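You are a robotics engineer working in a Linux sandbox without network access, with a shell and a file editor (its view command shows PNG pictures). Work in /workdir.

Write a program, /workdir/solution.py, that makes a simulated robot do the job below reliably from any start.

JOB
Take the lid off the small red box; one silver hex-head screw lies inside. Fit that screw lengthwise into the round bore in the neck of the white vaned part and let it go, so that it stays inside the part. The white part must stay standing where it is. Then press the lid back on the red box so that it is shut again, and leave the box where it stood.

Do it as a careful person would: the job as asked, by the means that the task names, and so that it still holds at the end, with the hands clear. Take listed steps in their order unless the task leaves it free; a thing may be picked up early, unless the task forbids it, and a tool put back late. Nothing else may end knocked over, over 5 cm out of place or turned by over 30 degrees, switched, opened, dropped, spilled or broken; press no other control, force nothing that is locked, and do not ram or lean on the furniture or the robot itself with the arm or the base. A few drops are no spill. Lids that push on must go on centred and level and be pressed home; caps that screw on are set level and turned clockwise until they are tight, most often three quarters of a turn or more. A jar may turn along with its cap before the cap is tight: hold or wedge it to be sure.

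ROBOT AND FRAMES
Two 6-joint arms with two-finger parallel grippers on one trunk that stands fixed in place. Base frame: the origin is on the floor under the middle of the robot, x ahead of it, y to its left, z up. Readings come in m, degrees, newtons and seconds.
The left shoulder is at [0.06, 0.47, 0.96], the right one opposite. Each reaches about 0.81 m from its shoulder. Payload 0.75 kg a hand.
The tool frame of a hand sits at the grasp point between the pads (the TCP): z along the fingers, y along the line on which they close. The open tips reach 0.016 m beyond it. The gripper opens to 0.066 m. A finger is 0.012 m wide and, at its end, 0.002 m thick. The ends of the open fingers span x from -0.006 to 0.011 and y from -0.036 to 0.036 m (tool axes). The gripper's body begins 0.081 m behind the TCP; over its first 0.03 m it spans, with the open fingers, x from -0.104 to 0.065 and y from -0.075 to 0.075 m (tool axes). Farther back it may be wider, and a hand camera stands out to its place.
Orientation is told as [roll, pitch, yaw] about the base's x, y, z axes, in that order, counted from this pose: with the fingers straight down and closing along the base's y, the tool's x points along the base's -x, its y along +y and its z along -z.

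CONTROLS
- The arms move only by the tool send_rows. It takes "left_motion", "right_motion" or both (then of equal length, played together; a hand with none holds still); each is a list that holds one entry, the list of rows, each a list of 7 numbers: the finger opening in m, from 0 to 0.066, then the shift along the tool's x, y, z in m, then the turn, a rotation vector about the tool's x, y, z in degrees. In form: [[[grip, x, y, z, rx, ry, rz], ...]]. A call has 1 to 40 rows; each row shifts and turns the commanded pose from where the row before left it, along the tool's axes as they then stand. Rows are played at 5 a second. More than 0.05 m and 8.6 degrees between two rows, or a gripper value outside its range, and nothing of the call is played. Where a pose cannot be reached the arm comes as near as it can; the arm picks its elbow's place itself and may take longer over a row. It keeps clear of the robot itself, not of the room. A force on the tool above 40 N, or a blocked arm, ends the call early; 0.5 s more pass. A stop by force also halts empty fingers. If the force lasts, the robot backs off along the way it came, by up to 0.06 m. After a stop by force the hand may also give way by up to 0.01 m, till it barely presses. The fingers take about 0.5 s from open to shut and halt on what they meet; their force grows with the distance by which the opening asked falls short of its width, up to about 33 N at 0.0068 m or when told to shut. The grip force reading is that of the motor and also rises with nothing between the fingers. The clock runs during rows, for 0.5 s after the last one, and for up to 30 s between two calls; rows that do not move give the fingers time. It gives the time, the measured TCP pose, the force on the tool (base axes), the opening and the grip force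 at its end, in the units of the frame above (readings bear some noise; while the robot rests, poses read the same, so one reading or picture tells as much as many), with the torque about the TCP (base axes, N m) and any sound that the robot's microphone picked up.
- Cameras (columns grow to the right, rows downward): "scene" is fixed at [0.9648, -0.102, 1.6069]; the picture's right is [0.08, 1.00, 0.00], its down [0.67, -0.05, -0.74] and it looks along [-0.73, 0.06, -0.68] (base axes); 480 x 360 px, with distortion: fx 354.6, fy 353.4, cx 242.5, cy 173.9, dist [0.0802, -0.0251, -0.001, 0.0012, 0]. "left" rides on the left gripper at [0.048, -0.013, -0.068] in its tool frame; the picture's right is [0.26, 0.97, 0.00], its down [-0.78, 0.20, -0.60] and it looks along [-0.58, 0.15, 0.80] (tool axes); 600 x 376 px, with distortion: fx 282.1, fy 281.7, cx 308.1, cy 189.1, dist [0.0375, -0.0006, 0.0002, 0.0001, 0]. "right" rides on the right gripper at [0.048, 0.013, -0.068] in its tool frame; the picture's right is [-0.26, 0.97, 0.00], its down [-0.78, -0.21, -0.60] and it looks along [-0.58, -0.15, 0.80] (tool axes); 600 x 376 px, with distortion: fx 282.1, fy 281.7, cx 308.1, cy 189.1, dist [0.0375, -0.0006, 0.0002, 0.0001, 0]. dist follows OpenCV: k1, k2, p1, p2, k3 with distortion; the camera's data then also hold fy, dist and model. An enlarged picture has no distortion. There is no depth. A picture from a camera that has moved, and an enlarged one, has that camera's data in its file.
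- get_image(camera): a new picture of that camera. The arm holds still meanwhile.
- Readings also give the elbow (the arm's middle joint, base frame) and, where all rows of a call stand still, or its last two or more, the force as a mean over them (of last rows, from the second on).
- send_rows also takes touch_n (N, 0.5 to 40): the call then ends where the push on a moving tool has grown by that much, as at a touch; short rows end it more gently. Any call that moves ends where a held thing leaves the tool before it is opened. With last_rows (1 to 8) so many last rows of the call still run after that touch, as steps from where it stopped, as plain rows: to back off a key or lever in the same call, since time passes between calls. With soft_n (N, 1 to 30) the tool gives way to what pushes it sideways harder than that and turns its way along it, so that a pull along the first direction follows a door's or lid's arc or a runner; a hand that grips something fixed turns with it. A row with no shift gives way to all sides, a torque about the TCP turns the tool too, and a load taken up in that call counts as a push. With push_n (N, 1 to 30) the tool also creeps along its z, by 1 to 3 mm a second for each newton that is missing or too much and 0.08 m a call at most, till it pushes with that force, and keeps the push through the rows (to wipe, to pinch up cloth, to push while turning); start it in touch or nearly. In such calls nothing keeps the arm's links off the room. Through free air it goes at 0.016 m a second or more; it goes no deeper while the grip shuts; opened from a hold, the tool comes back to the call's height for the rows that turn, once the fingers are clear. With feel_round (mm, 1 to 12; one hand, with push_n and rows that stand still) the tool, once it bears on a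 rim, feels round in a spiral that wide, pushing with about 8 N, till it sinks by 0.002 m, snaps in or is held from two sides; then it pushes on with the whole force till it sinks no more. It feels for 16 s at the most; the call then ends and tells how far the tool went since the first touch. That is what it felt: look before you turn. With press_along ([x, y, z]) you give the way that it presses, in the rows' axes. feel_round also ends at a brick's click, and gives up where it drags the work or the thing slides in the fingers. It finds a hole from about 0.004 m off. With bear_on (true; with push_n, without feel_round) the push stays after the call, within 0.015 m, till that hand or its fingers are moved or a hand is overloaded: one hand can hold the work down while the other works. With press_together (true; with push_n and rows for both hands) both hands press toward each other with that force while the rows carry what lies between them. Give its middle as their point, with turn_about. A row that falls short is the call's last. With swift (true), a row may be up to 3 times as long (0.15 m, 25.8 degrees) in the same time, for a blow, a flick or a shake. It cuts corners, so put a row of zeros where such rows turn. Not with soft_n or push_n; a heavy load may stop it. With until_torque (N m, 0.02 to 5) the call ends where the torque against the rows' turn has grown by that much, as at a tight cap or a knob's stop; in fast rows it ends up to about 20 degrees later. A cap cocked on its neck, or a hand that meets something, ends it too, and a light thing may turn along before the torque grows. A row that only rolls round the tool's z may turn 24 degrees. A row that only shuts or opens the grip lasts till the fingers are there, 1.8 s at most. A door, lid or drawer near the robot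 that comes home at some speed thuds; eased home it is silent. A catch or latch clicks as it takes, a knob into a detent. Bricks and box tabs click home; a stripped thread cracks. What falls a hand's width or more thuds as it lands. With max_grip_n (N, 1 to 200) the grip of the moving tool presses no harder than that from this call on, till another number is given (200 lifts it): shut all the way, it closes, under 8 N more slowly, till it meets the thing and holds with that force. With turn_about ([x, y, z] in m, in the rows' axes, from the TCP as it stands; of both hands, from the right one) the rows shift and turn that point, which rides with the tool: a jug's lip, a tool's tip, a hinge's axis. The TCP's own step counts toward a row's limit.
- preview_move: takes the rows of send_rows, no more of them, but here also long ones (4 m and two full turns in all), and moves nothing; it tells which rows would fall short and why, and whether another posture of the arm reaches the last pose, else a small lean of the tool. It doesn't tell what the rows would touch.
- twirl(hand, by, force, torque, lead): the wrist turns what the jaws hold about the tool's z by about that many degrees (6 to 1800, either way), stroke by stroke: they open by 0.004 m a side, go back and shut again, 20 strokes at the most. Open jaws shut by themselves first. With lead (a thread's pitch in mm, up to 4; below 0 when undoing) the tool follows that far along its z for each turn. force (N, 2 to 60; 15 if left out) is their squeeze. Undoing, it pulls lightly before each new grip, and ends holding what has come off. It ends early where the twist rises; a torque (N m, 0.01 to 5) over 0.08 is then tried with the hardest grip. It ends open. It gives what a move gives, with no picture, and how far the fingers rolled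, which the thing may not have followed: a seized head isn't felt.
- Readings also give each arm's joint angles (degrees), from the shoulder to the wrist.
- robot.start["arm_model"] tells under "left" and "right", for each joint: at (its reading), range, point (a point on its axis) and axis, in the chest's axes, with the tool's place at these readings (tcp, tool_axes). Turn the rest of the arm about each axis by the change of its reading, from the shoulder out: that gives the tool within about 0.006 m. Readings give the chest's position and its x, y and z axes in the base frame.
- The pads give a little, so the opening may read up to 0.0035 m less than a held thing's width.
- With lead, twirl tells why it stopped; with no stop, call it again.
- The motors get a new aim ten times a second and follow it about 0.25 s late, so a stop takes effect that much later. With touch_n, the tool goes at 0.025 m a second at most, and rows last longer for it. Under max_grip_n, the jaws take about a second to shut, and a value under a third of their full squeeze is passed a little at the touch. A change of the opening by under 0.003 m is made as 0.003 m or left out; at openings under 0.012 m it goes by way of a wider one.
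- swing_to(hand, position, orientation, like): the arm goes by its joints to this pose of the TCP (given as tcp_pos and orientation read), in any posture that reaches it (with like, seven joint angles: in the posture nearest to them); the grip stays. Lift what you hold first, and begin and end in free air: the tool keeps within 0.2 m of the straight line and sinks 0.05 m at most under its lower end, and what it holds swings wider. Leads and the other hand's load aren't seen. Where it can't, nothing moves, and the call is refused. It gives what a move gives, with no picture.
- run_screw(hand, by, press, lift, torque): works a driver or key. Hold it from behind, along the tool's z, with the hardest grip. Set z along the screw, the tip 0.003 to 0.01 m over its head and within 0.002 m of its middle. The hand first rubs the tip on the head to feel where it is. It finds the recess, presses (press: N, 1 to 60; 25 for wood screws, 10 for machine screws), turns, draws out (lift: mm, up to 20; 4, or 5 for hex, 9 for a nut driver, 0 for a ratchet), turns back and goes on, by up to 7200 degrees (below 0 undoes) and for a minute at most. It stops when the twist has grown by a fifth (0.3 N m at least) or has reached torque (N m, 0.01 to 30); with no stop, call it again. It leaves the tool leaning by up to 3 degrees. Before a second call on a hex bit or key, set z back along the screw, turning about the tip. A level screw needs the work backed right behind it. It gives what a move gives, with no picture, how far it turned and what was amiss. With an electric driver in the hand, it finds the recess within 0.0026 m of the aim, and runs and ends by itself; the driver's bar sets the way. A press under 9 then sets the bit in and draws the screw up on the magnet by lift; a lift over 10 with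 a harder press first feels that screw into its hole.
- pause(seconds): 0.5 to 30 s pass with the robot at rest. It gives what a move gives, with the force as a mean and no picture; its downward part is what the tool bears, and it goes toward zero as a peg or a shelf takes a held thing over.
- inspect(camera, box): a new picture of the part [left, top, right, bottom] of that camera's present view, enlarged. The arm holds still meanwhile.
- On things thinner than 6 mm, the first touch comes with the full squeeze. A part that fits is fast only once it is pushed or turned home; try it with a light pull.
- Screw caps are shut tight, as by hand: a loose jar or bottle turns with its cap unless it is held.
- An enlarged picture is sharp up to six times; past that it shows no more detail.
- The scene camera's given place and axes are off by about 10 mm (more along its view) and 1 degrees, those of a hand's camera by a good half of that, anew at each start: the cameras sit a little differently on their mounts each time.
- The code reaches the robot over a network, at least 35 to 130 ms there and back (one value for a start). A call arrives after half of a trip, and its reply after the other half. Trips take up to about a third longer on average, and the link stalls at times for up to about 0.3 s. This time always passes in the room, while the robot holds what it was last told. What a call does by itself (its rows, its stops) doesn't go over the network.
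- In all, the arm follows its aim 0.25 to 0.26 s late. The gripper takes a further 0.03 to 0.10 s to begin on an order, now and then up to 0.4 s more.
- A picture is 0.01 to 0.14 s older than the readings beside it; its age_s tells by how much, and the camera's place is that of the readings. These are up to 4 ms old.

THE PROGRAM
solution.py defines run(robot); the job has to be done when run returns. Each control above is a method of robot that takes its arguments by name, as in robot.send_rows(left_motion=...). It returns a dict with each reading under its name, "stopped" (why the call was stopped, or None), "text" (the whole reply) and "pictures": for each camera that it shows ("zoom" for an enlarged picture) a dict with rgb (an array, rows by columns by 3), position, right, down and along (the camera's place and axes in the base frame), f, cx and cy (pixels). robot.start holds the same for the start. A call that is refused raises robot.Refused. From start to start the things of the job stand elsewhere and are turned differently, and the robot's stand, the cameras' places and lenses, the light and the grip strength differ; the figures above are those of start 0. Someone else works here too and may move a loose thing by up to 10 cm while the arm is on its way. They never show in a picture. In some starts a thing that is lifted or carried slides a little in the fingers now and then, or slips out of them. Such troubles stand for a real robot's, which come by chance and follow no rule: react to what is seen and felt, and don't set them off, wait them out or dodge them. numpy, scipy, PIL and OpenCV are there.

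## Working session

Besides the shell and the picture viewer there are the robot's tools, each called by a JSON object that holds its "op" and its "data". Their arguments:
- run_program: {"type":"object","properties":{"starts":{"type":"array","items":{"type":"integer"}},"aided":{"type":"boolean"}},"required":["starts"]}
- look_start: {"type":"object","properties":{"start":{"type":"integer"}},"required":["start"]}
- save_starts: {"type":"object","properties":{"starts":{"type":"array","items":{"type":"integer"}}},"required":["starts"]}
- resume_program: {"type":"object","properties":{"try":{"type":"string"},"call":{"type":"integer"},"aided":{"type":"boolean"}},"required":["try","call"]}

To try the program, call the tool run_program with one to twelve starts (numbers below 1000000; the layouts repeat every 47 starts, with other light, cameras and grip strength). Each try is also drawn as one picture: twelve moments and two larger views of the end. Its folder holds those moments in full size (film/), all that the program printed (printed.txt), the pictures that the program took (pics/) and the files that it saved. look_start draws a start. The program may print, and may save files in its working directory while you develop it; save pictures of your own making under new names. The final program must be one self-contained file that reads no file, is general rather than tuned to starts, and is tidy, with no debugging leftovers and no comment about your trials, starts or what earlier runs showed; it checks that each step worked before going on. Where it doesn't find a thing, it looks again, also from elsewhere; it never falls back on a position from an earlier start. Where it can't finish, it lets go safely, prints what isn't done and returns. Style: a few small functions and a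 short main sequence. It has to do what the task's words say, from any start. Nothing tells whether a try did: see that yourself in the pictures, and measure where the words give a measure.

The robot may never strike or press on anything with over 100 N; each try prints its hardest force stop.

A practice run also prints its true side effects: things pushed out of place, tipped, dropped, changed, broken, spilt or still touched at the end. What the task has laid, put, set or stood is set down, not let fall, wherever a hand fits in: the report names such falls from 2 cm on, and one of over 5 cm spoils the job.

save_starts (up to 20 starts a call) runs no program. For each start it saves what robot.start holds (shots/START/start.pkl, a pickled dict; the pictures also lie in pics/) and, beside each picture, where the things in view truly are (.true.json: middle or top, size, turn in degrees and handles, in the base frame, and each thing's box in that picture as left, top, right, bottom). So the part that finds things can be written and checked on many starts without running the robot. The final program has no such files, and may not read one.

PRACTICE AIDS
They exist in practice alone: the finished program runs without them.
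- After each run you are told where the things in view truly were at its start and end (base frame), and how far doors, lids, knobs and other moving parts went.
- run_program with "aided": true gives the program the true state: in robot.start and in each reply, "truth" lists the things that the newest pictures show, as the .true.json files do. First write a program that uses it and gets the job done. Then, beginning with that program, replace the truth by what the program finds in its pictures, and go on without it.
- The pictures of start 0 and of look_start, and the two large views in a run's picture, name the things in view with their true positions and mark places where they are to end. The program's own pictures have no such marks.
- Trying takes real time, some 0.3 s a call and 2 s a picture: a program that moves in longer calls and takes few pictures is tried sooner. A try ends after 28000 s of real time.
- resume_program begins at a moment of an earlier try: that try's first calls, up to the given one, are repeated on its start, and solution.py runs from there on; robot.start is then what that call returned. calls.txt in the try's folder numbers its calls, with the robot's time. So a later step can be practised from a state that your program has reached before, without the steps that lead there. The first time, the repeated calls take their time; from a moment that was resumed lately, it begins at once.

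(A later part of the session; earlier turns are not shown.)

```bash
cd /workdir && cat dev/src/b_see.py
```

```text
# ---------------------------------------------------------------- the red box and its lid

def slab(half_x, half_y, radius, heights):
    """The corners of an upright block with rounded vertical edges."""
    angles = np.linspace(0, np.pi / 2, 4)
    corner = np.c_[half_x + radius * (np.cos(angles) - 1), half_y + radius * (np.sin(angles) - 1)]
    return np.array([[sx * x, sy * y, z] for (x, y), sx, sy, z in product(corner, (1, -1), (1, -1), heights)])


OPEN_BOX = [np.vstack([slab(*BOX[:2] - inset, 0.008 - inset, [z]) for inset, z in
                       ((0.0011, 0.0015), (0, 0.009), (0, BOX[2] - 0.0022), (0.0022, BOX[2]))])]
LOOSE_LID = [slab(*LID[:2], 0.0016, (0, LID[2])), slab(*HANDLE[:2], 0.002, (LID[2], HANDLE[2] - 0.0005))]
SHUT_BOX = OPEN_BOX + [part + BOX[2] * Z for part in LOOSE_LID]


def redness(view):
    """How red each pixel is once the colour cast is taken out, and the mask of the red ones."""
    rgb = cv2.GaussianBlur(view.rgb, (0, 0), 0.7)
    plain = rgb[(rgb.max(2) < 1.7 * rgb.min(2)) & (rgb[..., 1] > 25)]
    if len(plain) > 500:
        rgb = rgb / np.median(plain / plain[:, 1:2], axis=0)
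    red = rgb[..., 0] - rgb[..., 1]
    mask = (red > 0.36 * rgb[..., 0]) & (red > 14) & (rgb[..., 0] > 1.15 * rgb[..., 2])
    return red, cv2.morphologyEx(mask.astype(np.uint8), cv2.MORPH_OPEN, np.ones((3, 3), np.uint8))


def red_patches(view, hidden=()):
    """Each sizeable red patch: its convex hull, and those points of its outline that are true edges."""
    (red, mask), clear, patches = redness(view), view.clear(hidden), []
    for contour in cv2.findContours(mask * clear, cv2.RETR_EXTERNAL, cv2.CHAIN_APPROX_NONE)[0]:
        if cv2.contourArea(contour) < 400:
            continue
        hull, pixels = cv2.convexHull(contour), contour[:, 0].astype(float)
        normals = -normals_of(np.roll(pixels, -3, 0) - np.roll(pixels, 3, 0))
        probes = pixels[:, None] + normals[:, None] * np.arange(-3, 3.1, 0.25)[:, None]
        levels = sample(red, probes)
        inside = np.clip((levels - levels[:, -1:]) / (levels[:, :1] - levels[:, -1:] + 1e-6), 0, 1).mean(1)
        edge = pixels + normals * (6.25 * inside - 2.58)[:, None]
        dent = np.array([cv2.pointPolygonTest(hull, tuple(p), True) for p in pixels])
        good = (levels[:, 0] - levels[:, -1] > 14) & (sample(clear, probes[:, -1], 0) > 0) & (dent < 2)
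        if good.sum() > 30:
            patches.append((hull[:, 0], edge[good][::1 + good.sum() // 150]))
    return patches


def outline_misses(view, camera, pixels, shape):
    """Signed distances in pixels from the red silhouette of a shape, seen from a camera pose in its frame."""
    def misses(part):
        corners = view.project(part, camera)
        hull = corners[cv2.convexHull(corners.astype(np.float32), returnPoints=False)[:, 0]]
        normals = normals_of(np.roll(hull, -1, 0) - hull)
        return (pixels @ normals.T - (hull * normals).sum(1)).max(1)

    return np.min([misses(part) for part in shape], 0)


def robust_fit(misses, x, spread, scales):
    first = x
    for scale in scales:
        x = least_squares(lambda y: np.r_[misses(y), scale * np.tanh((y - first) / spread / 3) * 3], x,
                          loss="cauchy", f_scale=scale, x_scale=spread, max_nfev=20).x
    return x


def fit_red(sightings, shape, pose):
    """Fit the place of a red thing together with the joint errors of the arms that saw it.
    Gives its pose, those errors, and by how many pixels the worst of the outlines misses."""
    hands = list(dict.fromkeys(view.hand for view, _ in sightings))
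    errors = lambda x: dict(zip(hands, x[3:].reshape(-1, 6)))
    place = lambda x: standing(*x[:3], pose[2, 3])

    def misses(x):
        return [outline_misses(view, inv(place(x)) @ view.hand.fk(view.q + errors(x)[view.hand]) @ view.hand.camera,
                               pixels, shape) for view, pixels in sightings]

    x = robust_fit(lambda x: np.concatenate(misses(x)), np.r_[pose[:2, 3], yaw_of(pose), np.ravel([h.usual_error for h in hands])],
                   np.r_[0.03, 0.03, 15, [0.02] * 6 * len(hands)], (20, 5, 2, 0.7))
    return place(x), errors(x), max(np.percentile(np.abs(m), 70) for m in misses(x))


def recognise(view, shape, near=None, hidden=()):
    """The pose, joint errors and edge points of the red patch that has this shape; None if there is none."""
    corners, fits = np.vstack(shape), []
    for hull, pixels in red_patches(view, hidden):
        middle = view.onto(hull, TABLE + corners[:, 2].mean()).mean(0)
        if norm(middle - (view.pose if near is None else near)[:3, 3]) > (0.8 if near is None else 0.16):
            continue
        for yaw in (0, 60, -60):
            pose, errors, miss = fit_red([(view, pixels)], shape, standing(*middle[:2], yaw + (0 if near is None else yaw_of(near))))
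            seen = view.project(apply(pose, corners), view.hand.fk(view.q + errors[view.hand]) @ view.hand.camera)
            share = cv2.contourArea(hull) / cv2.contourArea(cv2.convexHull(seen.astype(np.float32)))
            if miss < 1.2 and 0.6 < share < 1.15 and np.abs(errors[view.hand] - view.hand.usual_error).max() < 0.12:
                fits.append((miss, pose, errors[view.hand], pixels))
                if miss < 0.5:
                    break
    return min(fits, key=lambda fit: fit[0])[1:] if fits else None


def fit_held_lid(view, expected):
    """The lid's pose in the frame of the hand that holds it."""
    patches = red_patches(view)
    if not patches:
        raise Trouble("the lid is not in the hand")
    pixels = max(patches, key=lambda patch: cv2.contourArea(patch[0]))[1]
    grasp = frame(position=HANDLE[2] / 2 * Z)
    place = lambda x: expected @ grasp @ frame(cv2.Rodrigues(x[3:])[0], x[:3]) @ inv(grasp)
    misses = lambda x: outline_misses(view, inv(place(x)) @ view.hand.camera, pixels, LOOSE_LID[:1])
    x = robust_fit(misses, np.zeros(6), np.array([0.004, 0.003, 0.004, 0.04, 0.08, 0.08]), (20, 5, 2, 0.7))
    note("held lid", x[:3] * 1e3, np.degrees(x[3:]), np.percentile(np.abs(misses(x)), [50, 70, 90]))  # dbg
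    if np.median(np.abs(misses(x))) > 1.5:
        raise Trouble("the lid is not in the hand")
    return place(x)


def head_sign(view, screw):
    """How much broader a streak is at its +y end than at its -y end."""
    tint = np.log(view.rgb + 12)
    tint -= 0.8 * tint.mean(2, keepdims=True)

    def bulge(end):
        flanks = list(product((-0.0045, -0.0035, 0.0035, 0.0045, -0.011, -0.01, 0.01, 0.011), end * np.arange(0.017, 0.035, 0.001), [0.011]))
        near, far = np.stack([sample(tint[..., c], view.project(apply(screw, flanks))) for c in range(3)], 1).reshape(2, 4, -1, 3)
        return np.convolve(norm(near - far, axis=2).mean(0), np.ones(5) / 5, "valid").max()

    return bulge(1) - bulge(-1)


def find_screw(view, floor, mask):
    """The pose of the bright, screw-sized streak within a mask, lying at this height; its head is toward +y."""
    light = cv2.GaussianBlur(view.rgb.min(2), (0, 0), 0.8)
    ground = cv2.morphologyEx(cv2.GaussianBlur(light, (0, 0), 1.5), cv2.MORPH_OPEN, np.ones((17, 17)))
    bright = ((light > 1.25 * ground + 22) & mask).astype(np.uint8)
    count, labels = cv2.connectedComponents(cv2.morphologyEx(bright, cv2.MORPH_CLOSE, np.ones((4, 4))))
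    found = []
    for pixels in (np.argwhere(labels == label)[:, ::-1] for label in np.flatnonzero(np.bincount(labels.ravel()) > 80)[1:]):
        points = view.onto(pixels, floor + HEAD / 2)[:, :2]
        axes = np.linalg.svd(points - points.mean(0), full_matrices=False)[2]
        along, across = axes @ points.T
        (low, high), breadth = np.percentile(along, [0.5, 99.5]), np.ptp(np.percentile(across, [10, 90]))
        note("   streak", round(high - low, 4), round(breadth, 4), len(points))  # dbg
        if 0.042 < high - low < 0.068 and 0.0025 < breadth < 0.012:
            yaw = np.degrees(np.arctan2(-axes[0, 0], axes[0, 1]))
            at = lambda middle, yaw: standing(*np.array([middle, np.median(across)]) @ axes, yaw, floor)
            sign = head_sign(view, at((low + high) / 2, yaw))
            screw = at(low + 0.028, yaw) if sign > 0 else at(high - 0.028, yaw + 180)
            note("   head", round(sign, 2))  # dbg
            if sample(mask, view.project(apply(screw, [[0, y, HEAD / 2] for y in (-0.031, 0.026)])), 0).all():
                found.append((light[pixels[:, 1], pixels[:, 0]].sum(), screw))
    return max(found, key=lambda item: item[0])[1] if found else None


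# ---------------------------------------------------------------- the white part and the bench

def circle(radius, z, count=36):
    angles = np.linspace(0, 2 * np.pi, count, endpoint=False)
    return np.c_[radius * np.cos(angles), radius * np.sin(angles), np.full(count, z)]


def grid(low, high, gap):
    xs, ys = np.meshgrid(np.arange(low[0], high[0], gap), np.arange(low[1], high[1], gap), indexing="ij")
    return np.dstack([xs, ys, np.zeros_like(xs)])


def spot_mouth(view, around, span, hidden):
    """The likeliest place of the white part's mouth in a view, and how well it stands out there."""
    places, clear = grid(around[:2] - span, around[:2] + span, 0.003).reshape(-1, 1, 3), view.clear(hidden)
    places = places[sample(clear, view.project(places[:, 0] + PART_TOP * Z), 0) > 0]
    if len(places) == 0:
        return around, 0
    light = np.log(cv2.GaussianBlur(view.rgb.min(2), (0, 0), 1.2) + 15)
    light = np.where(clear, light - np.median(light[clear]), 0)
    ring = lambda image, radius, z: sample(image, view.project(places + circle(radius, z, 16)))
    rim = ring(light, (NECK + BORE) / 2, PART_TOP)
    edges = sum(np.minimum(rim - ring(light, radius, PART_TOP), 0.4).mean(1) for radius in (BORE - 0.005, NECK + 0.005))
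    foot = np.median(ring(light, 0.035, TABLE + 0.075) + 1 - ring(clear, 0.035, TABLE + 0.075), 1)
    score = edges * np.maximum(np.minimum(np.median(rim, 1), foot + 0.4), 0)
    return places[score.argmax(), 0] + PART_TOP * Z, score.max()


def find_mouth(view, around, span, hidden=()):
    """The middle of the bore's mouth, from the two edges of its bright rim; None if it does not show."""
    def contour(x):
        pixels = [view.project(x + circle(radius, 0, 60)) for radius in (BORE, NECK)]
        normals = [side * normals_of(np.roll(p, -1, 0) - np.roll(p, 1, 0)) for p, side in zip(pixels, (-1, 1))]
        return np.vstack(pixels), np.vstack(normals)

    mouth, score = spot_mouth(view, around, span, hidden)
    if score < 0.15:
        span < 0.2 and note("   no mouth", round(score, 2))  # dbg
        return None
    mouth, share = fit_edges(view.grey, view.clear(hidden), contour, mouth, np.array([0.02, 0.02, 0.008]))
    note("   mouth", mouth * 1e3, round(score, 2), round(share, 2))  # dbg
    return mouth if share > 0.36 and abs(mouth[2] - PART_TOP) < 0.025 else None


def clutter_in_mouth(view, mouth):
    """The points within the bore's mouth at which a view shows sharp edges; an empty mouth shows next to none."""
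    points = grid((-BORE, -BORE), (BORE, BORE), 0.001).reshape(-1, 3)
    points = mouth + points[norm(points, axis=1) < BORE - 0.004]
    pixels, edges = view.project(points), np.hypot(*np.gradient(np.log(view.grey + 20)))
    note("   clutter", [int(((sample(edges, pixels) > t) & (sample(view.clear(), pixels, 0) > 0)).sum()) for t in (0.03, 0.05, 0.08, 0.12)])  # dbg
    return points[(sample(edges, pixels) > 0.08) & (sample(view.clear(), pixels, 0) > 0)]


CELL = 0.005
BENCH = grid((0.1, -0.6), (0.8, 0.65), CELL) + TABLE * Z


def bare_bench(view, seeds, box):
    """Which cells of BENCH a view shows as the smooth surface that runs round the seed points, or as the box."""
    soft = cv2.GaussianBlur(np.log(view.grey + 20), (0, 0), 1.2)
    smooth = (np.hypot(*np.gradient(soft)) < 0.012) & view.clear()
    labels = cv2.connectedComponents(cv2.erode(smooth.astype(np.uint8), np.ones((3, 3))))[1]
    votes = np.bincount(sample(labels, view.project(seeds), 0).astype(int))
    bench = np.isin(labels, [label for label in np.flatnonzero(votes >= 6) if label]) | view.covered(box) & view.clear()
    return sample(cv2.dilate(bench.astype(np.uint8), np.ones((7, 7))), view.project(BENCH), 0) > 0


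def map_bench(views, box, mouth):
    """Two maps of distances: to whatever is not bare bench, and to the large unknown things that stand on it."""
    seeds = np.vstack([box[:3, 3] + circle(0.08, 0), [p for p in circle(0.07, TABLE) + mouth * [1, 1, 0] if p[0] > mouth[0]]])
    bare = np.any([bare_bench(view, seeds, apply(box, np.vstack(SHUT_BOX))) for view in views], 0)
    wider_than = lambda mask, size: cv2.morphologyEx(mask.astype(np.uint8), cv2.MORPH_OPEN, cv2.getStructuringElement(
        cv2.MORPH_ELLIPSE, (int(size / CELL),) * 2)) > 0
    taken = wider_than(~bare, 0.016)
    tall = wider_than(taken & (np.cumsum(bare, 0) > 4) & (norm(BENCH[..., :2] - mouth[:2], axis=2) > 0.08), 0.056)
    return [CELL * distance_transform_edt(~mask) for mask in (taken, tall)]


def lookup(distances, points):
    return map_coordinates(distances, ((points[:, :2] - BENCH[0, 0, :2]) / CELL).T, order=0, mode="nearest")


# ---------------------------------------------------------------- calibration

FINGER_EDGES = np.array([[[17.5, 22.35, -30], [7.98, 2.14, 17.19]], [[7.98, -0.07, 17.19], [-1.85, -0.07, 17.19]],
                         [[-1.85, -0.07, 17.19], [-22.52, 5.62, -40]]]) / 1000


def calibrate_camera(hand, views):
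    """Find how the camera really sits on the hand, from the silhouette of the open fingers."""
    view, grey = views[0], np.max([v.grey for v in views], 0)
    points, ahead = [], []
    for side, ((a, b), count) in product((1, -1), zip(FINGER_EDGES + Y * OPEN / 2, (20, 6, 20))):
        line = np.linspace(a, b, count + 2)[1:-1] * [1, side, 1]
        points += list(line)
        ahead += list(line - side * 0.01 * (b - a) * [1, side, 1])
    camera = lambda x: shifted(hand.mount, x[:3]) @ frame(cv2.Rodrigues(x[3:])[0])

    def contour(x):
        pixels = view.project(points, camera(x))
        return pixels, normals_of(view.project(ahead, camera(x)) - pixels)

    grid = np.array(list(product(np.arange(-0.018, 0.0181, 0.0015), repeat=3)))
    pixels, normals = view.project(points - grid[:, None], hand.mount), contour(np.zeros(6))[1]
    soft = cv2.GaussianBlur(np.log(grey + 10), (0, 0), 1.5)
    rise = np.clip(sample(soft, pixels + 2 * normals) - sample(soft, pixels - 2 * normals), -0.1, 0.4)
    x, share = fit_edges(grey, view.valid, contour, np.r_[grid[rise.mean(1).argmax()], 0, 0, 0], np.repeat([0.005, 0.006], 3))
    if share < 0.4:
        raise Trouble(f"the {hand.name} camera does not show its fingers")
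    hand.camera = camera(x)
```

```bash
cd /workdir && cat dev/src/c_room.py dev/src/d_plan.py
```

```text
# ---------------------------------------------------------------- keeping clear

def shell(low, high, gap=0.012):
    """Points over the faces of a block."""
    axes = [np.linspace(a, b, int((b - a) / gap) + 2) for a, b in zip(low, high)]
    points = np.array(list(product(*axes)))
    return points[(np.isclose(points, low) | np.isclose(points, high)).any(1)]


def finger_points(width, sides=(1, -1)):
    z, knots = np.arange(0.016, -0.076, -0.005), [-0.075, -0.047, -0.03, -0.01, 0.016]
    xs = [np.interp(z, knots, v) for v in ([-0.02, -0.03, -0.021, -0.012, -0.003], [0.02, 0.03, 0.021, 0.014, 0.008])]
    ys = [np.interp(z, knots, v) + width / 2 for v in ([0.007, 0.006, 0.004, 0.002, 0], [0.027, 0.027, 0.022, 0.013, 0.002])]
    return np.vstack([np.c_[x, side * y, z] for x, y, side in product(xs, ys, sides)])


GRIPPER = np.vstack([shell([-0.02, -0.075, -0.098], [0.02, 0.075, -0.075]),
                     shell([-0.105, -0.025, -0.137], [-0.058, 0.025, -0.093]),
                     shell([0.042, -0.03, -0.092], [0.065, 0.03, -0.062]),
                     shell([-0.038, -0.033, -0.23], [0.033, 0.033, -0.09], 0.018)])


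FIXTURES = np.array([[[0.51, 0.12, 1.17], [9, 9, 9]],       # blocks of the room to keep out of: the scanner's leads,
                     [[0.57, 0.02, 1.05], [9, 9, 9]],       # the scanner,
                     [[0.42, -9, 0], [9, -0.40, 9]],        # the side wall of the booth,
                     [[-9, -9, 0], [0.2, 9, 0.83]]])        # and the robot's own stand
LID_BLOCK = np.array([LID[0], LID[1], HANDLE[2]])
POINTS = {"lid": shell(LID * [-1, -1, 0], LID, 0.02), None: np.zeros((0, 3)),
          "screw": shell([-HEAD / 2, -SCREW / 2, 0.002], [HEAD / 2, SCREW / 2, HEAD], 0.02)}
FOREARM = np.array([[radius * c, radius * s, along] for radius, (c, s, _), along in product([0.04], circle(1, 0, 8), np.arange(0, 0.25, 0.03))])


@cache
def tool_points(width):
    return np.vstack([finger_points(width), GRIPPER])


def body(hand, q, width=None):
    """Points over an arm from the forearm to the fingertips."""
    points, axes = hand.pivots(q)
    across = np.cross(axes[2], axes[3])
    forearm = frame(np.c_[axes[2], across, axes[3] * np.sign(axes[3] @ (points[2] - points[4]))], points[4])
    return np.vstack([apply(hand.fk(q), tool_points(hand.grip if width is None else width)), apply(forearm, FOREARM)])


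def outside(excess):
    """Signed distance from a solid, given how far each point lies beyond each of its faces."""
    return norm(np.maximum(excess, 0), axis=1) + np.minimum(excess.max(1), 0)


def from_block(points, pose, size):
    p = apply(inv(pose), points)
    return outside(np.c_[np.abs(p[:, :2]) - size[:2], p[:, 2] - size[2], -p[:, 2]]).min()


def from_part(points, mouth):
    """Clearance from the white part: a wide foot and a narrow neck."""
    return min(outside(np.c_[norm(points[:, :2] - mouth[:2], axis=1) - radius, points[:, 2] - mouth[2] + below]).min()
               for radius, below in ((0.05, 0.09), (NECK + 0.003, 0)))


class Cell:
    """The two hands, and what is known of the things on the bench."""

    def __init__(self, robot):
        self.robot, self.hands = robot, [Hand(name, robot.start, self.call) for name in ("left", "right")]
        self.box = self.lid = self.mouth = self.home = self.free = self.tall = None
        self.shut, self.fitted, self.caution, self.dice = True, False, 1, np.random.default_rng(0)

    def call(self, control, **arguments):
        """Use one of the robot's controls; keep the readings, and note when the lid is heard to pop or snap."""
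        try:
            reply = getattr(self.robot, control)(**arguments)
        except self.robot.Refused as refusal:
            raise Trouble(refusal) from None
        for hand in self.hands:
            if f"{hand.name}_tcp_pos" in reply:
                hand.read(reply)
        for sound in re.findall(r"pop|snap", "".join(re.findall(r"heard:.*", reply["text"]))):
            self.shut = sound == "snap"
        return reply

    def holding(self, thing):
        return next((hand for hand in self.hands if hand.thing == thing), None)

    @property
    def covered(self):
        """Whether the lid is on the box, be it shut or loose."""
        return self.shut or (self.lid is None and self.holding("lid") is None)

    def nearest_first(self, pose):
        return sorted(self.hands, key=lambda hand: norm(hand.points[1] - pose[:3, 3]))

    def other(self, hand):
        return self.hands[hand is self.hands[0]]

    def beside(self, hand, q=None):
        """A function that gives the clearance of points from the other arm, as it stands or at a posture."""
        other = self.other(hand)
        tree = cKDTree(body(other, other.angles if q is None else q))
        return lambda points: tree.query(points, distance_upper_bound=0.06)[0].min() - 0.008

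    def gap(self, points):
        """Clearance from the bench, the things that stand on it (but for the red ones) and what hangs over it."""
        above = points[:, 2] - PART_TOP
        gaps = [(points[:, 2] - TABLE).min() + 0.008] + [np.maximum(low - points, points - high).max(1).min() for low, high in FIXTURES]
        if self.tall is None:
            return min(*gaps, above.min())
        return min(*gaps, np.maximum(lookup(self.tall, points), above).min(), from_part(points, self.mouth))

    def red_gap(self, points):
        blocks = (self.box, LID_BLOCK + BOX[2] * Z if self.covered else BOX), (self.lid, LID_BLOCK)
        return min([from_block(points, pose, size) for pose, size in blocks if pose is not None], default=1)

    def room_for(self, pose, margin, part_margin=0.02):
        """Whether the bench is bare under a box or lid at this pose."""
        points = apply(pose, POINTS["lid"])
        return lookup(self.free, points).min() > margin and from_part(points, self.mouth) > part_margin

    def posture(self, hand, pose, width, margin=0.015, tips=True, beside=None):
        """Joint angles for a pose, if it is in reach with a bent wrist and clear of things; else None."""
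        margin *= self.caution
        q = hand.posture(pose) if hand.reaches(pose) and self.gap(apply(pose, GRIPPER[::3])) > margin else None
        if q is None or abs(q[4]) < 0.25:
            return None
        points = body(hand, q, width)
        points = points if tips else points[norm(points - pose[:3, 3], axis=1) > 0.045]
        return q if min(self.gap(points), (beside or self.beside(hand))(points)) > margin else None


def home(hand):
    return frame(DOWN, (0.27, 0.36 * hand.side, 1.12))


def route(start, goal, free, dice, low, high):
    """Postures that lead from start to goal in straight, free pieces; sought at random between low and high."""
    clear = lambda a, b: all(map(free, np.linspace(a, b, int(np.abs(b - a).sum() / 0.07) + 2)[1:]))
    nearest = lambda ways, q: min(ways, key=lambda way: norm(way[-1] - q))
    trees, out, back = ([[start]], [[goal]]), [start], [goal]
    for attempt in range(800):
        if out and clear(out[-1], back[-1]):
            way, postures = out + back[::-1], [start]
            while len(way) > 1:
                way = way[next(i for i in range(len(way) - 1, 0, -1) if i == 1 or clear(way[0], way[i])):]
                postures.append(way[0])
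            return postures[1:]
        side, lure, out = attempt % 2, dice.uniform(low, high), None
        way = nearest(trees[side], lure)
        q = way[-1] + (lure - way[-1]) * min(1, dice.uniform(0.2, 0.9) / norm(lure - way[-1]))
        if clear(way[-1], q):
            trees[side].append(way + [q])
            out, back = (nearest(tree, q) for tree in trees)
    return None


def way_to(cell, hand, goal):
    """The postures by which a hand gets to a posture without meeting anything; None if there are none."""
    if goal is None:
        return None
    beside = cell.beside(hand)

    def gap(q):
        points = np.vstack([body(hand, q), apply(hand.fk(q), hand.load)])
        return min(cell.gap(points), cell.red_gap(points), beside(points))

    ends = [(hand.angles, gap(hand.angles)), (goal, max(gap(goal), 0.004))]
    free = lambda q: gap(q) > min(0.026, *(room - 0.003 + 0.025 * norm(q - end) for end, room in ends))
    span = np.array([hand.angles, goal, hand.posture(home(hand))])
    return route(hand.angles, goal, free, cell.dice, np.maximum(span.min(0) - 0.35, hand.limits[:, 0] + 0.15),
                 np.minimum(span.max(0) + 0.25, hand.limits[:, 1] - 0.15))


def travel(cell, hand, pose):
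    way = way_to(cell, hand, hand.posture(pose))
    if way is None:
        raise Trouble(f"the {hand.name} hand has no clear way")
    len(way) > 1 and note("    route", hand.name, len(way))  # dbg
    hand.swing(*way)


def park(cell, hand):
    hand.error = hand.usual_error
    if distance(hand.pose, home(hand)) > 0.04:
        travel(cell, hand, home(hand))
    hand.jaws(hand.grip if hand.thing else OPEN)


def view_pose(hand, rotation, target, length, laden=False):
    """The pose from which the camera sees a target at this distance: between the open fingers, or past a load."""
    ray = turn(X, 15 * hand.side) @ turn(Y, -14) @ Z if laden else turn(Y, -21) @ Z
    return frame(rotation, target - rotation @ (hand.camera[:3, 3] * [1, laden, 1] + length * ray))


def outlooks(cell, hand, target, lengths, height=TABLE):
    """Clear postures that keep the hand above a height and show a target, each with the camera's place."""
    found = []
    for azimuth, lean, roll in product((-30, 0, 30), (0, 20, 40, 55), (-50, 0, 50, -130, 130)):
        for length in lengths:
            pose = view_pose(hand, pointing(hand.azimuth(target) + azimuth, lean, roll), target, length, bool(hand.thing))
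            if hand.reaches(pose) and apply(pose, np.vstack([TIP, GRIPPER]))[:, 2].min() > height + 0.03:
                q = cell.posture(hand, pose, hand.grip, 0.03)
                if q is not None and cell.red_gap(body(hand, q)) > 0.03:
                    found.append((q, (pose @ hand.camera)[:3, 3]))
                    break
    return found

# ---------------------------------------------------------------- choosing poses

def first(items):
    return next((item for item in items if item is not None), None)


def planned(cell, plan, complaint):
    """What plan() finds, if need be with narrower margins."""
    for cell.caution in (1, 0.6, 0.3):
        found = plan()
        cell.caution < 1 and note("    caution", cell.caution, complaint)  # dbg
        cell.caution = 1
        if found is not None:
            return found
    raise Trouble(complaint)


def lid_on(box):
    return shifted(box, BOX[2] * Z)


def handle_grips(cell, hand, *lids):
    """Ways to pinch the handle by its ends at all these poses of the lid, in its frame; the most upright first."""
    for lean, roll in product((0, 12, -12, 24, -24, 34, -34), (0, 180)):
        rotation = pointing(0, lean, roll)
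        grip = tip_at(rotation, 0.0135 * Z + 0.008 * rotation[:, 2])
        if all(handle_posture(cell, hand, lid, grip) is not None for lid in lids):
            yield grip


def carrier(cell, *lids):
    """A hand, with its grip, that can take the lid to all these poses; None if there is none."""
    return first((hand, grip) for hand in cell.nearest_first(lids[0]) for grip in handle_grips(cell, hand, *lids))


def handle_posture(cell, hand, lid, grip):
    """The posture for a grip on the handle, if the lid can also be looked at from just behind it."""
    pose = lid @ grip
    if cell.posture(hand, view_pose(hand, pose[:3, :3], lid[:3, 3] + 0.01 * Z * np.sign(TABLE + 0.02 - lid[2, 3]), 0.17), OPEN) is None:
        return None
    return cell.posture(hand, pose, OPEN, tips=False)


def wall_push(cell, hand, box, beside):
    """A pose in the box's frame that sets the lower fingertip on an end wall under the lid, and the wall's inward normal."""
    for (lean, roll), skew, end, side in product(((70, 90), (66, 68), (62, 45)), (0, 15, -15, 28, -28), (1, -1), (1, -1)):
        rotation, inward = pointing(-90 * end + skew, lean, side * roll), -end * Y
        lower_finger = -np.sign(rotation[2, 1]) * PRY / 2 * rotation[:, 1]
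        push = tip_at(rotation, -inward * (BOX[1] + 0.003) + 0.04 * Z - lower_finger)
        poses = [box @ shifted(push, -0.012 * inward), view_pose(hand, (box @ push)[:3, :3], apply(box, 0.035 * Z), 0.22), box @ push]
        if hand.reaches(poses[2], 0.56) and all(cell.posture(hand, pose, width, 0.014, False, beside) is not None
                                                 for pose, width in zip(poses, (PRY, OPEN, PRY))):
            return push, inward
    return None


def wall_gap(points):
    """How far points in the box's frame keep inside its walls."""
    low = points[points[:, 2] < BOX[2] + 0.002]
    return (BOX[:2] - WALL - np.abs(low[:, :2])).min()


def screw_grips(screw, box=None):
    """Ways to pinch a lying screw across its shank, as tool poses in its frame, the best first."""
    ways = []
    for lean, roll, along in product((0, 8, -8, 16, -16, 28, -28), (0, 180), (-0.014, -0.006, 0.002, 0.008, 0.013)):
        side = 0 if box is None else np.degrees(np.arctan(apply(inv(screw) @ box, along * Y)[0] / 0.05))
        rotation = turn(Y, side) @ pointing(90, lean, roll)
        grip = tip_at(rotation, along * Y + (0.0085 + 0.002 * abs(side) / 20) * Z + 0.006 * rotation[:, 2])
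        gap = 1 if box is None else wall_gap(apply(inv(box) @ screw @ grip, finger_points(PINCH)))
        if gap > -0.002:
            ways.append((min(gap, 0.003) - 0.1 * abs(along - 0.008) - 0.00002 * abs(lean + 8), grip))
    return [grip for _, grip in sorted(ways, key=lambda way: -way[0])]


def insertion(cell, hand, grip, ends=(1, -1)):
    """A tool pose, counted from the mouth, that holds a screw so gripped upright in the bore, and how deep.
    With end 1 the screw's tip is down, with -1 its head."""
    at = lambda pose: shifted(pose, cell.mouth)
    for end, depth, skew in product(ends, (0.022, 0.014, 0.008), (20, -20, 40, -40, 0, 60, -60, 80, -80)):
        upright = frame(turn(X, 90 * end), (SCREW / 2 - depth) * Z) @ shifted(grip, -HEAD / 2 * Z)
        heading = np.degrees(np.arctan2(upright[1, 2], upright[0, 2]))
        pose = frame(turn(Z, hand.azimuth(cell.mouth) + skew - heading)) @ upright
        poses = [at(shifted(pose, (depth + 0.015) * Z)), mouth_view(hand, pose, cell.mouth)]
        if (pose[2, 2] < 0.01 and all(map(hand.reaches, poses)) and cell.posture(hand, at(pose), PINCH, 0.005) is not None
                and all(cell.posture(hand, p, 0.01) is not None for p in poses)):
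            return pose, depth
    return None


def mouth_view(hand, pose, mouth):
    """The pose, turned like the given one or tipped down from it, from which the mouth is looked at."""
    lean = np.degrees(np.arccos(-pose[2, 2]))
    across = np.cross(Z, pose[:3, 2])
    rotation = turn(across / norm(across), max(lean - (68 if pose[2, 0] > 0 else 35), 0)) @ pose[:3, :3]
    return view_pose(hand, rotation, mouth, 0.18, True)


def screw_plan(cell, hand, screw, box, end=1):
    """The hand and a grip with which it can both take the screw and put it into the bore; else None."""
    for grip in screw_grips(screw, box):
        pose = screw @ grip
        target = screw[:3, 3] if box is None else apply(box, 0.035 * Z)
        poses = [shifted(pose, -0.06 * pose[:3, 2]), view_pose(hand, pose[:3, :3], target, 0.17)]
        if (end * grip[1, 2] < 0.01 and all(map(hand.reaches, poses)) and cell.posture(hand, pose, PINCH, 0.012, tips=False) is not None
                and all(cell.posture(hand, p, OPEN) is not None for p in poses) and insertion(cell, hand, grip, [end])):
            return hand, grip
    return None


def opening_plan(cell, box):
    """For the box at this pose: the hand that takes the handle, its grip, and the other hand's push on the wall."""
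    for lifter in cell.nearest_first(box):
        holder = cell.other(lifter)
        for grip in islice(handle_grips(cell, lifter, lid_on(box)), 3):
            push = wall_push(cell, holder, box, cell.beside(holder, lifter.posture(lid_on(box) @ grip)))
            if (push and bare_spot(cell, lifter, grip, box) is not None and any(
                    screw_plan(cell, hand, box @ frame(position=(0, 0.012, FLOOR)), box) for hand in cell.hands)):
                return lifter, grip, *push
    return None


def places_round(pose, gap, yaws):
    """Poses on the bench, in the order of how far they are shifted and turned from this one."""
    shifts = np.arange(-0.24, 0.241, gap)
    moves = sorted(product(shifts, shifts, yaws), key=lambda move: np.hypot(*move[:2]) + abs(move[2]) / 700)
    return (standing(pose[0, 3] + dx, pose[1, 3] + dy, yaw_of(pose) + yaw) for dx, dy, yaw in moves)


def working_place(cell):
    """The nearest place to which the box can be carried so that both hands can work on it."""
    for place in places_round(cell.box, 0.03, (0, 20, -20, 40, -40, 60, -60, 80, -80)):
        if (all(cell.room_for(pose, 0.004) for pose in steps(cell.box, place, 0.03, 30)[::-1])
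                and carrier(cell, lid_on(place), lid_on(cell.box)) and opening_plan(cell, place)):
            return place
    return None


def bare_spot(cell, hand, grip, box):
    """A place near the box, and well off the white part, on which this hand can lay what it holds."""
    for margin in (0.11, 0.06, 0.015):
        for spot in places_round(box, 0.02, (0, 30, -30, 60, -60, 90, -90)):
            points = apply(spot, POINTS["lid"])
            if (cell.room_for(spot, 0.008, margin) and from_block(points, box, BOX) > 0.03
                    and (cell.lid is None or from_block(points, cell.lid, LID_BLOCK) > 0.01)
                    and from_block(apply(spot @ grip, finger_points(OPEN)), box, BOX) > 0.022):
                q = handle_posture(cell, hand, spot, grip)
                if q is not None and from_part(body(hand, q), cell.mouth) > margin:
                    return spot
    return None
```

```bash
cd /workdir && cat dev/src/e_look.py dev/src/f_job.py
```

```text
# ---------------------------------------------------------------- looking for things

SWEEPS = ((0, 0.06), (0, 0.0), (15, 0.03))    # lean of the hand, and where a row of views begins


def views_from(cell, hand, postures):
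    """A view from each of these postures to which there is a way."""
    for posture in postures:
        way = way_to(cell, hand, posture)
        if way:
            hand.swing(*way)
            yield hand.look()


def sweep(cell, hand, lean, start):
    """Views of the bench from a row of places above it."""
    places = [(0.28, y * hand.side, 1.09) for y in start + 0.13 * np.arange(3)]
    views = list(views_from(cell, hand, [hand.posture(frame(pointing(0, lean), place)) for place in places]))
    park(cell, hand)
    return views


def spread_out(choices, count):
    """So many of the outlooks, as unlike each other as can be."""
    chosen = sorted(choices, key=lambda choice: norm(choice[0][[3, 5]]))[:1]
    while chosen and len(chosen) < min(count, len(choices)):
        chosen.append(max(choices, key=lambda c: min(norm((c[0] - d[0]) * [2, 2, 2, 1, 1, 0.5]) for d in chosen)))
    return [posture for posture, _ in chosen]


def calibrate_arms(cell, box):
    """Find the errors of the joint readings from views of the box; gives the box's pose and the views."""
    sightings = []
    for hand in cell.hands:
        choices = outlooks(cell, hand, apply(box, 0.03 * Z), (0.22, 0.26, 0.3, 0.35, 0.4), PART_TOP)
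        for view in views_from(cell, hand, spread_out(choices, 5)):
            found = recognise(view, SHUT_BOX, box)
            sightings += [(view, found[2])] if found else []
        park(cell, hand)
    if min(sum(view.hand is hand for view, _ in sightings) for hand in cell.hands) < 2:
        raise Trouble("a hand does not get a good sight of the box")
    box, errors, miss = fit_red(sightings, SHUT_BOX, box)
    note("calibrated", len(sightings), round(miss, 2), *[np.degrees(e) for e in errors.values()])  # dbg
    if miss > 5:
        raise Trouble("the views of the box disagree")
    for hand in cell.hands:
        hand.error = hand.usual_error = errors[hand]
    return box, [view for view, _ in sightings]


def survey(cell):
    """Find the box and the white part, calibrate cameras and arms, and map the bench."""
    views, box = [], None
    for hand in cell.hands:
        hand.settle(hand.posture(home(hand)))
    for row in SWEEPS:
        for hand in cell.hands:
            views += sweep(cell, hand, *row)
            calibrate_camera(hand, [view for view in views if view.hand is hand])
        if box is None:
            seen = max(filter(None, (recognise(view, SHUT_BOX) for view in views)), key=lambda found: len(found[2]), default=None)
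            box, more = calibrate_arms(cell, seen[0]) if seen else (None, [])
        mouth = None if box is None else first(find_mouth(view, box[:3, 3], 0.45) for view in views[::-1])
        if mouth is not None:
            cell.box, cell.mouth = box, np.r_[mouth[:2], PART_TOP]
            cell.free, cell.tall = map_bench(views + more, box, mouth)
            return
    raise Trouble("the red box and the white part were not both found")


def search(cell, hand, target, spot, height=PART_TOP, cost=None):
    """What spot() finds in a view: first from outlooks on the target, then from all over the bench."""
    choices, hand.error = outlooks(cell, hand, target, (0.2, 0.25, 0.3, 0.36), height), hand.usual_error
    postures = ([min(choices, key=cost)[0]] if cost and choices else []) + spread_out(choices, 3)
    found = first(map(spot, views_from(cell, hand, postures)))
    if found is not None:
        return found
    park(cell, hand)
    lookers = [h for h in cell.hands if h.pose[2, 3] > PART_TOP]
    return first(spot(view) for row in SWEEPS for looker in lookers for view in sweep(cell, looker, *row))


def in_the_way(cell, hand, name=None):
    """The bodies that may hide a thing from this hand's camera."""
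    other, red = cell.other(hand), {"box": (cell.box, OPEN_BOX), "lid": (cell.lid, LOOSE_LID)}
    bodies = [apply(other.pose, points) for points in (finger_points(other.width, [1]), finger_points(other.width, [-1]), GRIPPER)]
    bodies += [apply(pose, np.vstack(shape)) for key, (pose, shape) in red.items() if name not in (None, key) and pose is not None]
    return bodies + [apply(hand.pose, hand.load)]


def check_part(cell, hand, pose, within=0.12):
    """Before a hand takes up a pose near the white part, see that the part still stands where it did."""
    near = hand.posture(pose)
    if near is None or from_part(body(hand, near), cell.mouth) > within:
        return
    mouth = search(cell, hand, cell.mouth, lambda view: find_mouth(view, cell.mouth, 0.14, in_the_way(cell, view.hand)),
                   cost=lambda choice: norm((choice[0] - near) * [2, 2, 2, 1, 1, 0.5]) + 3 * norm((choice[1] - cell.mouth)[:2]))
    if mouth is None:
        raise Trouble("the white part is not to be seen")
    if norm((mouth - cell.mouth)[:2]) > 0.022:
        cell.mouth = np.r_[mouth[:2], PART_TOP]
        raise Trouble("the white part has been moved")


def locate(cell, hand, name, rotation, length=0.17):
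    """Go close to the box or the lid, turned as the hand will work, and see just where it is from there."""
    known, shape = getattr(cell, name), LOOSE_LID if name == "lid" else SHUT_BOX if cell.covered else OPEN_BOX
    target, hand.error = apply(known, 0.01 * Z if name == "lid" else 0.035 * Z), hand.usual_error
    spot = lambda view: recognise(view, shape, known, in_the_way(cell, view.hand, name))
    travel(cell, hand, view_pose(hand, rotation, target, length))
    close = spot(hand.look())
    found = close or search(cell, hand, target, spot)
    if found is None:
        raise Trouble(f"the {name} is not to be seen")
    twist = (yaw_of(inv(known) @ found[0]) + 90) % 180 - 90
    setattr(cell, name, standing(*found[0][:2, 3], yaw_of(known) + twist))
    note("  located", name, hand.name, (found[0] - known)[:2, 3] * 1e3, round(twist, 1), np.degrees(found[1] - hand.usual_error), off_truth(name, found[0]))  # dbg
    if not close or distance(found[0], known) > 0.035 or abs(twist) > 20:
        raise Trouble(f"the {name} is not where it was")
    hand.error = found[1]


def spot_screw(cell, view):
    """The screw's pose if this view shows it, in the open box or dropped on the bench."""
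    found = recognise(view, OPEN_BOX, cell.box, in_the_way(cell, view.hand, "box"))
    if found:
        cell.box, view.hand.error = found[:2]
        inside = [view.covered(apply(cell.box, slab(*BOX[:2] - WALL, 0.003, heights)), 0) for heights in ([BOX[2]], [FLOOR, HEAD])]
        screw = find_screw(view, TABLE + FLOOR, inside[0] & inside[1] & view.clear())
        if screw is not None:
            return screw
    places = view.onto(np.argwhere(np.ones_like(view.valid))[:, ::-1], TABLE)
    bare = (lookup(cell.free, places) > 0.004) & (norm(places - view.pose[:3, 3], axis=1) < 0.5)
    part = cell.mouth + np.vstack([circle(0.055, -0.16), circle(0.055, -0.085), circle(NECK + 0.005, 0)])
    return find_screw(view, TABLE, bare.reshape(view.valid.shape) & view.clear(in_the_way(cell, view.hand, "lid") + [part]))


def overhead(target):
    """A cost that prefers the outlooks straight above a target."""
    return lambda choice: norm((choice[1] - target) * [1, 1, 0.3])


def see_mouth(cell, hand, pose):
    """A close view of the bore's mouth, from behind a pose for putting the screw in, and the mouth's place in it."""
    travel(cell, hand, mouth_view(hand, pose, cell.mouth))
    view = hand.look()
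    return view, find_mouth(view, cell.mouth, 0.03, in_the_way(cell, hand))

# ---------------------------------------------------------------- taking and laying down

def pinch(hand, thing, grip, widths):
    hand.relax()
    hand.jaws(0)
    note("  gripped", thing, hand.width, state())  # dbg
    if not widths[0] < hand.width < widths[1]:
        raise Trouble(f"the fingers missed the {thing}")
    hand.thing, hand.hold = thing, inv(grip)


def let_go(hand, width=OPEN):
    hand.relax()
    hand.thing = None
    hand.jaws(width)
    hand.move(shifted(hand.pose, -0.06 * hand.pose[:3, 2]))


def take_handle(cell, hand, name, grip):
    """Pinch the lid's handle by its ends, on the box or on the bench."""
    goal = lambda: (cell.lid if name == "lid" else lid_on(cell.box)) @ grip
    park(cell, cell.other(hand))
    check_part(cell, hand, goal())
    locate(cell, hand, name, goal()[:3, :3])
    hand.move(shifted(goal(), -0.03 * goal()[:3, 2]), trim=1)
    hand.move(goal(), 0.008, trim=2)
    pinch(hand, "lid", grip, 2 * HANDLE[1] + np.array([-0.005, 0.005]))
    cell.home = cell.box if cell.home is None else cell.home


def lay_down(cell, hand):
    """Lay what a hand holds on a bare place of the bench."""
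    grip, twist = inv(hand.hold), yaw_of(inv(cell.box) @ hand.pose @ hand.hold)
    box = cell.box @ frame(turn(Z, 180 * round(twist / 180)))
    spot = planned(cell, lambda: bare_spot(cell, hand, grip, box), f"there is no bare place for the {hand.thing}")
    travel(cell, hand, shifted(spot @ grip, 0.025 * Z))
    hand.move(shifted(spot @ grip, -0.003 * Z), 0.006)
    note("  laid", hand.thing, (spot - cell.box)[:2, 3] * 1e3, state())  # dbg
    cell.lid = spot if hand.thing == "lid" else cell.lid
    let_go(hand, OPEN if hand.thing == "lid" else PRY)


def carry_box(cell, place):
    """Carry the shut box by its handle, just above the bench, to a new place."""
    hand, grip = planned(cell, lambda: carrier(cell, lid_on(cell.box), lid_on(place)), "no hand can carry the box")
    note("carry", hand.name, (place - cell.box)[:2, 3] * 1e3, round(yaw_of(inv(cell.box) @ place)))  # dbg
    take_handle(cell, hand, "box", grip)
    hand.move(shifted(hand.pose, 0.005 * Z), 0.005)
    hand.move(shifted(lid_on(place) @ grip, 0.005 * Z), 0.012)
    hand.move(lid_on(place) @ grip, 0.005, trim=1)
    if not cell.shut:
        raise Trouble("the lid came off while the box was carried")
    cell.box = place
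    let_go(hand)


# ---------------------------------------------------------------- opening the box

STROKES = ((5, 0, 4), (8, 0, 4), (9, 0, 4), (9, 0, 3), (9, 14, 0), (9, -28, 0), (9, 14, 0), (9, 0, -12), (9, 0, 12))    # N, mm aside, mm up


def pry(cell, holder, push, inward):
    """Press a fingertip on the box's wall and work it up under the lid's rim, then draw it back."""
    back = shifted(push, -0.012 * inward)
    holder.move(back, trim=1)
    holder.move(push, 0.005, trim=1)
    note("  pry from", state())  # dbg
    along = (holder.aim[:3, :3].T @ inward).tolist()
    for force, aside, up in STROKES:
        shift = (aside * np.cross(Z, inward) + up * Z) / 1000
        holder.play([holder.ik(shifted(holder.aim, share * shift), holder.q) for share in (0.5, 1)], push_n=force, press_along=along)
        shoved = (holder.pose - push)[:3, 3] @ inward
        note("  pry", force, aside, up, (holder.pose - push)[:3, 3] @ np.array([inward, np.cross(Z, inward), Z]).T * 1e3, state()[:64])  # dbg
        if not cell.shut or cell.holding("lid") is None or shoved > 0.03:
            break
    holder.aim = holder.fk(holder.q + holder.pushing(force * inward, apply(holder.pose, TIP)))
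    holder.move(back, 0.01)
    holder.settle(holder.q)
    return shoved


def pop_lid(cell):
    """One hand holds the lid up by its handle while the other pries at the box's end wall."""
    complaint = "the two hands cannot both reach the box"
    place = planned(cell, lambda: cell.box if opening_plan(cell, cell.box) else working_place(cell), complaint)
    if place is not cell.box:
        carry_box(cell, place)
    lifter, grip, push, inward = planned(cell, lambda: opening_plan(cell, cell.box), complaint)
    holder = cell.other(lifter)
    note("plan", lifter.name, np.degrees(holder.posture(cell.box @ push)), round(np.degrees(np.arccos(-push[2, 2]))))  # dbg
    take_handle(cell, lifter, "box", grip)
    check_part(cell, holder, cell.box @ push)
    locate(cell, holder, "box", (cell.box @ push)[:3, :3], 0.22)
    box, held_at, inward = cell.box, lifter.pose, cell.box[:3, :3] @ inward
    holder.jaws(PRY)
    lifter.move(shifted(lifter.pose, 0.003 * Z))
    for up in (0, -0.003, 0.002, 0):
        cell.box = shifted(box, (lifter.pose - held_at)[:3, 3] * [1, 1, 0])
        shoved = pry(cell, holder, shifted(cell.box @ push, up * Z), inward)
        if lifter.thing is None:
            raise Trouble("the handle slipped from the fingers")
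        if not cell.shut:
            cell.box = shifted(cell.box, max(shoved - 0.005, 0) * inward)
            lifter.move(shifted(lifter.pose, 0.025 * Z), 0.005)
            note("  lifted", state())  # dbg
            park(cell, holder)
            return lifter
    raise Trouble("the lid did not come off")


def find_lid(cell):
    """Look for the lid after it has slipped from the fingers; one that lies loose on the box is lifted off."""
    spot = lambda view: recognise(view, LOOSE_LID, None, in_the_way(cell, view.hand, "lid"))
    found = search(cell, cell.nearest_first(cell.box)[0], cell.box[:3, 3], spot)
    if found:
        cell.lid = found[0]
        note("  found lid", off_truth("lid", cell.lid))  # dbg
        return
    hand, grip = planned(cell, lambda: carrier(cell, lid_on(cell.box)), "no hand reaches the box")
    take_handle(cell, hand, "box", grip)
    hand.move(shifted(hand.pose, 0.025 * Z), 0.005)
    lay_down(cell, hand)


# ---------------------------------------------------------------- the screw

def take_screw(cell):
    """Find the screw and pick it up by its shank."""
    looker, target = cell.nearest_first(cell.box)[0], apply(cell.box, 0.02 * Z)
    park(cell, cell.other(looker))
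    screw = search(cell, looker, target, lambda view: spot_screw(cell, view), TABLE + 0.08, overhead(target))
    if screw is None:
        raise Trouble("the screw is not to be seen")
    box = cell.box if screw[2, 3] > TABLE + FLOOR / 2 else None
    note("screw", box is not None, (inv(cell.box) @ screw)[:2, 3] * 1e3, round(yaw_of(inv(cell.box) @ screw), 1), state())  # dbg
    park(cell, looker)
    choices = list(product((1, -1), cell.nearest_first(screw)))
    hand, grip = planned(cell, lambda: first(screw_plan(cell, hand, screw, box, end) for end, hand in choices),
                         "no hand can reach both the screw and the bore")
    check_part(cell, hand, screw @ grip)
    if box is None:
        travel(cell, hand, view_pose(hand, (screw @ grip)[:3, :3], screw[:3, 3], 0.17))
        seen, screw = screw, spot_screw(cell, hand.look())
        if screw is None or distance(screw, seen) > 0.03 or abs(yaw_of(inv(seen) @ screw)) > 25:
            raise Trouble("the screw is not where it was")
    else:
        locate(cell, hand, "box", (screw @ grip)[:3, :3])
        screw = cell.box @ inv(box) @ screw
    goal = screw @ grip
    hand.jaws(PINCH)
    hand.move(shifted(goal, -0.05 * goal[:3, 2]), trim=2)
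    hand.move(goal, 0.006, trim=2)
    note("  at screw", hand.name, grip[1, 3], round(grip[1, 2], 2), (hand.pose - goal)[:3, 3] * 1e3, state())  # dbg
    pinch(hand, "screw", grip, (0.005, 0.013))
    hand.move(shifted(hand.pose, 0.06 * Z), 0.01)
    return hand


def drop_screw(cell, hand):
    """Lower the screw that a hand holds into the bore, and let it slide from the fingers."""
    pose, depth = planned(cell, lambda: insertion(cell, hand, inv(hand.hold)), "the hand does not reach the bore")
    check_part(cell, hand, mouth_view(hand, pose, cell.mouth), 1)
    mouth = see_mouth(cell, hand, pose)[1]
    if mouth is None:
        raise Trouble("the bore is not to be seen")
    goal = shifted(pose, mouth)
    hand.move(shifted(goal, (depth + 0.012) * Z), trim=2)
    note("  over bore", depth, state())  # dbg
    hand.move(goal, 0.006, trim=1)
    miss = (hand.pose - goal)[:3, 3]
    note("  in bore", hand.width, miss * 1e3, state())  # dbg
    if hand.thing is None or norm(miss[:2]) > 0.008 or miss[2] > 0.005:
        raise Trouble("the screw did not enter the bore")
    hand.relax()
    hand.thing, cell.fitted = None, True
    for width in (0.013, 0.017, PRY):
        hand.jaws(width)
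        note("  released", hand.width, state())  # dbg
    hand.move(shifted(hand.pose, 0.03 * Z))
    hand.jaws(OPEN)
    view, mouth = see_mouth(cell, hand, pose)
    mouth is None or clutter_in_mouth(view, mouth)  # dbg


# ---------------------------------------------------------------- shutting the box

NUDGES = 0.0025 * np.array([[0, 0, 0], X, -X, Y, -Y, 2 * X, -2 * X, X + Y, X - Y, Y - X, -X - Y])


def see_held_lid(cell, hand, goal):
    """See how the lid sits in the fingers, from where it hides the box behind it."""
    ray = apply(goal, hand.camera[:3, 3]) - (goal @ hand.hold)[:3, 3]
    travel(cell, hand, shifted(goal, 0.045 * ray / norm(ray)))
    hand.hold = fit_held_lid(hand.look(), hand.hold)


def press_on(cell, hand, goal):
    """Set the lid on the rim and press; gives whether it snapped home."""
    hand.move(shifted(goal, 0.005 * Z), 0.008, trim=2)
    note("  over box", (hand.pose - goal)[:3, 3] * 1e3, state()[:66])  # dbg
    hand.move(goal, 0.004)
    rest = hand.q
    for force in (5, 9, 13):
        if not cell.shut:
            hand.play([rest + hand.pushing(-force * Z, goal[:3, 3])] * 2)
            note("  press", force, state()[:66])  # dbg
    if not cell.shut:
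        hand.move(shifted(hand.pose, 0.005 * Z), 0.005)
    return cell.shut


def press_lid(cell):
    """Take the lid from the bench, centre it over the box and press till it snaps."""
    turns = [frame(turn(Z, 180 * round(yaw_of(inv(cell.box) @ cell.lid) / 180 + more))) for more in (0, 1)]
    plans = lambda: (found and (*found, turned) for turned in turns for found in [carrier(cell, lid_on(cell.box) @ turned, cell.lid)])
    hand, grip, turned = planned(cell, lambda: first(plans()), "no hand reaches both the lid and the box")
    park(cell, cell.other(hand))
    check_part(cell, hand, lid_on(cell.box) @ turned @ grip)
    locate(cell, hand, "box", (cell.box @ turned @ grip)[:3, :3])
    seat, error_at_box = lid_on(cell.box) @ turned, hand.error
    take_handle(cell, hand, "lid", grip)
    cell.lid = None
    hand.move(shifted(hand.pose, 0.015 * Z), 0.008)
    hand.error = error_at_box
    see_held_lid(cell, hand, seat @ grip)
    if not any(press_on(cell, hand, seat @ frame(position=nudge) @ inv(hand.hold)) for nudge in NUDGES):
        raise Trouble("the lid did not snap on")
    let_go(hand)


# ---------------------------------------------------------------- the job

def take_lid_off(cell):
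    if cell.shut:
        lay_down(cell, pop_lid(cell))
    if cell.lid is None:
        find_lid(cell)


def fit_screw(cell):
    if not cell.fitted:
        drop_screw(cell, cell.holding("screw") or take_screw(cell))


def put_lid_on(cell):
    if cell.holding("screw"):
        lay_down(cell, cell.holding("screw"))
    if not cell.shut and cell.lid is None:
        find_lid(cell)
    if not cell.shut:
        press_lid(cell)


def put_box_back(cell):
    put_lid_on(cell)
    for _ in range(2 * (cell.home is not None)):
        hand, grip = planned(cell, lambda: carrier(cell, lid_on(cell.box)), "no hand reaches the box")
        park(cell, cell.other(hand))
        locate(cell, hand, "box", (cell.box @ grip)[:3, :3])
        twist = (yaw_of(inv(cell.box) @ cell.home) + 90) % 180 - 90
        if distance(cell.box, cell.home) < 0.01 and abs(twist) < 6:
            return
        carry_box(cell, standing(*cell.home[:2, 3], yaw_of(cell.box) + twist))


def clear_hands(cell):
    """Free the hands and draw them clear; the shut box is set down, a loose lid is laid aside, the screw is kept."""
    for hand in sorted(cell.hands, key=lambda hand: bool(hand.thing)):
        hand.settle(hand.q)
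        if hand.thing == "lid" and cell.shut:
            hand.move(shifted(hand.pose, (TABLE + BOX[2] - (hand.pose @ hand.hold)[2, 3]) * Z), 0.004)
            let_go(hand)
        elif hand.thing and hand.pose[2, 3] < PART_TOP + 0.05:
            hand.move(shifted(hand.pose, 0.03 * Z), 0.008)
        elif hand.pose[2, 3] < TABLE + 0.08:
            let_go(hand, min(hand.width + 0.006, OPEN))
        if hand.thing == "lid":
            lay_down(cell, hand)
        park(cell, hand)


def persist(cell, step, attempts=7):
    """Try a step till it works; gives whether it did."""
    for _ in range(attempts):
        try:
            step(cell)
            note("done", step.__name__, state())  # dbg
            return True
        except Trouble as trouble:
            print(f"{step.__name__}: {trouble}")
            note("    ", state())  # dbg
        if step is not clear_hands:
            persist(cell, clear_hands, 3)
    print("Not done:", step.__name__)
    return False


def run(robot):
    robot = watch(robot)  # dbg
    cell = Cell(robot)
    if persist(cell, survey):
        if persist(cell, take_lid_off):
            persist(cell, fit_screw)
        if persist(cell, put_lid_on):
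            persist(cell, put_box_back)
    persist(cell, clear_hands, 3)
```

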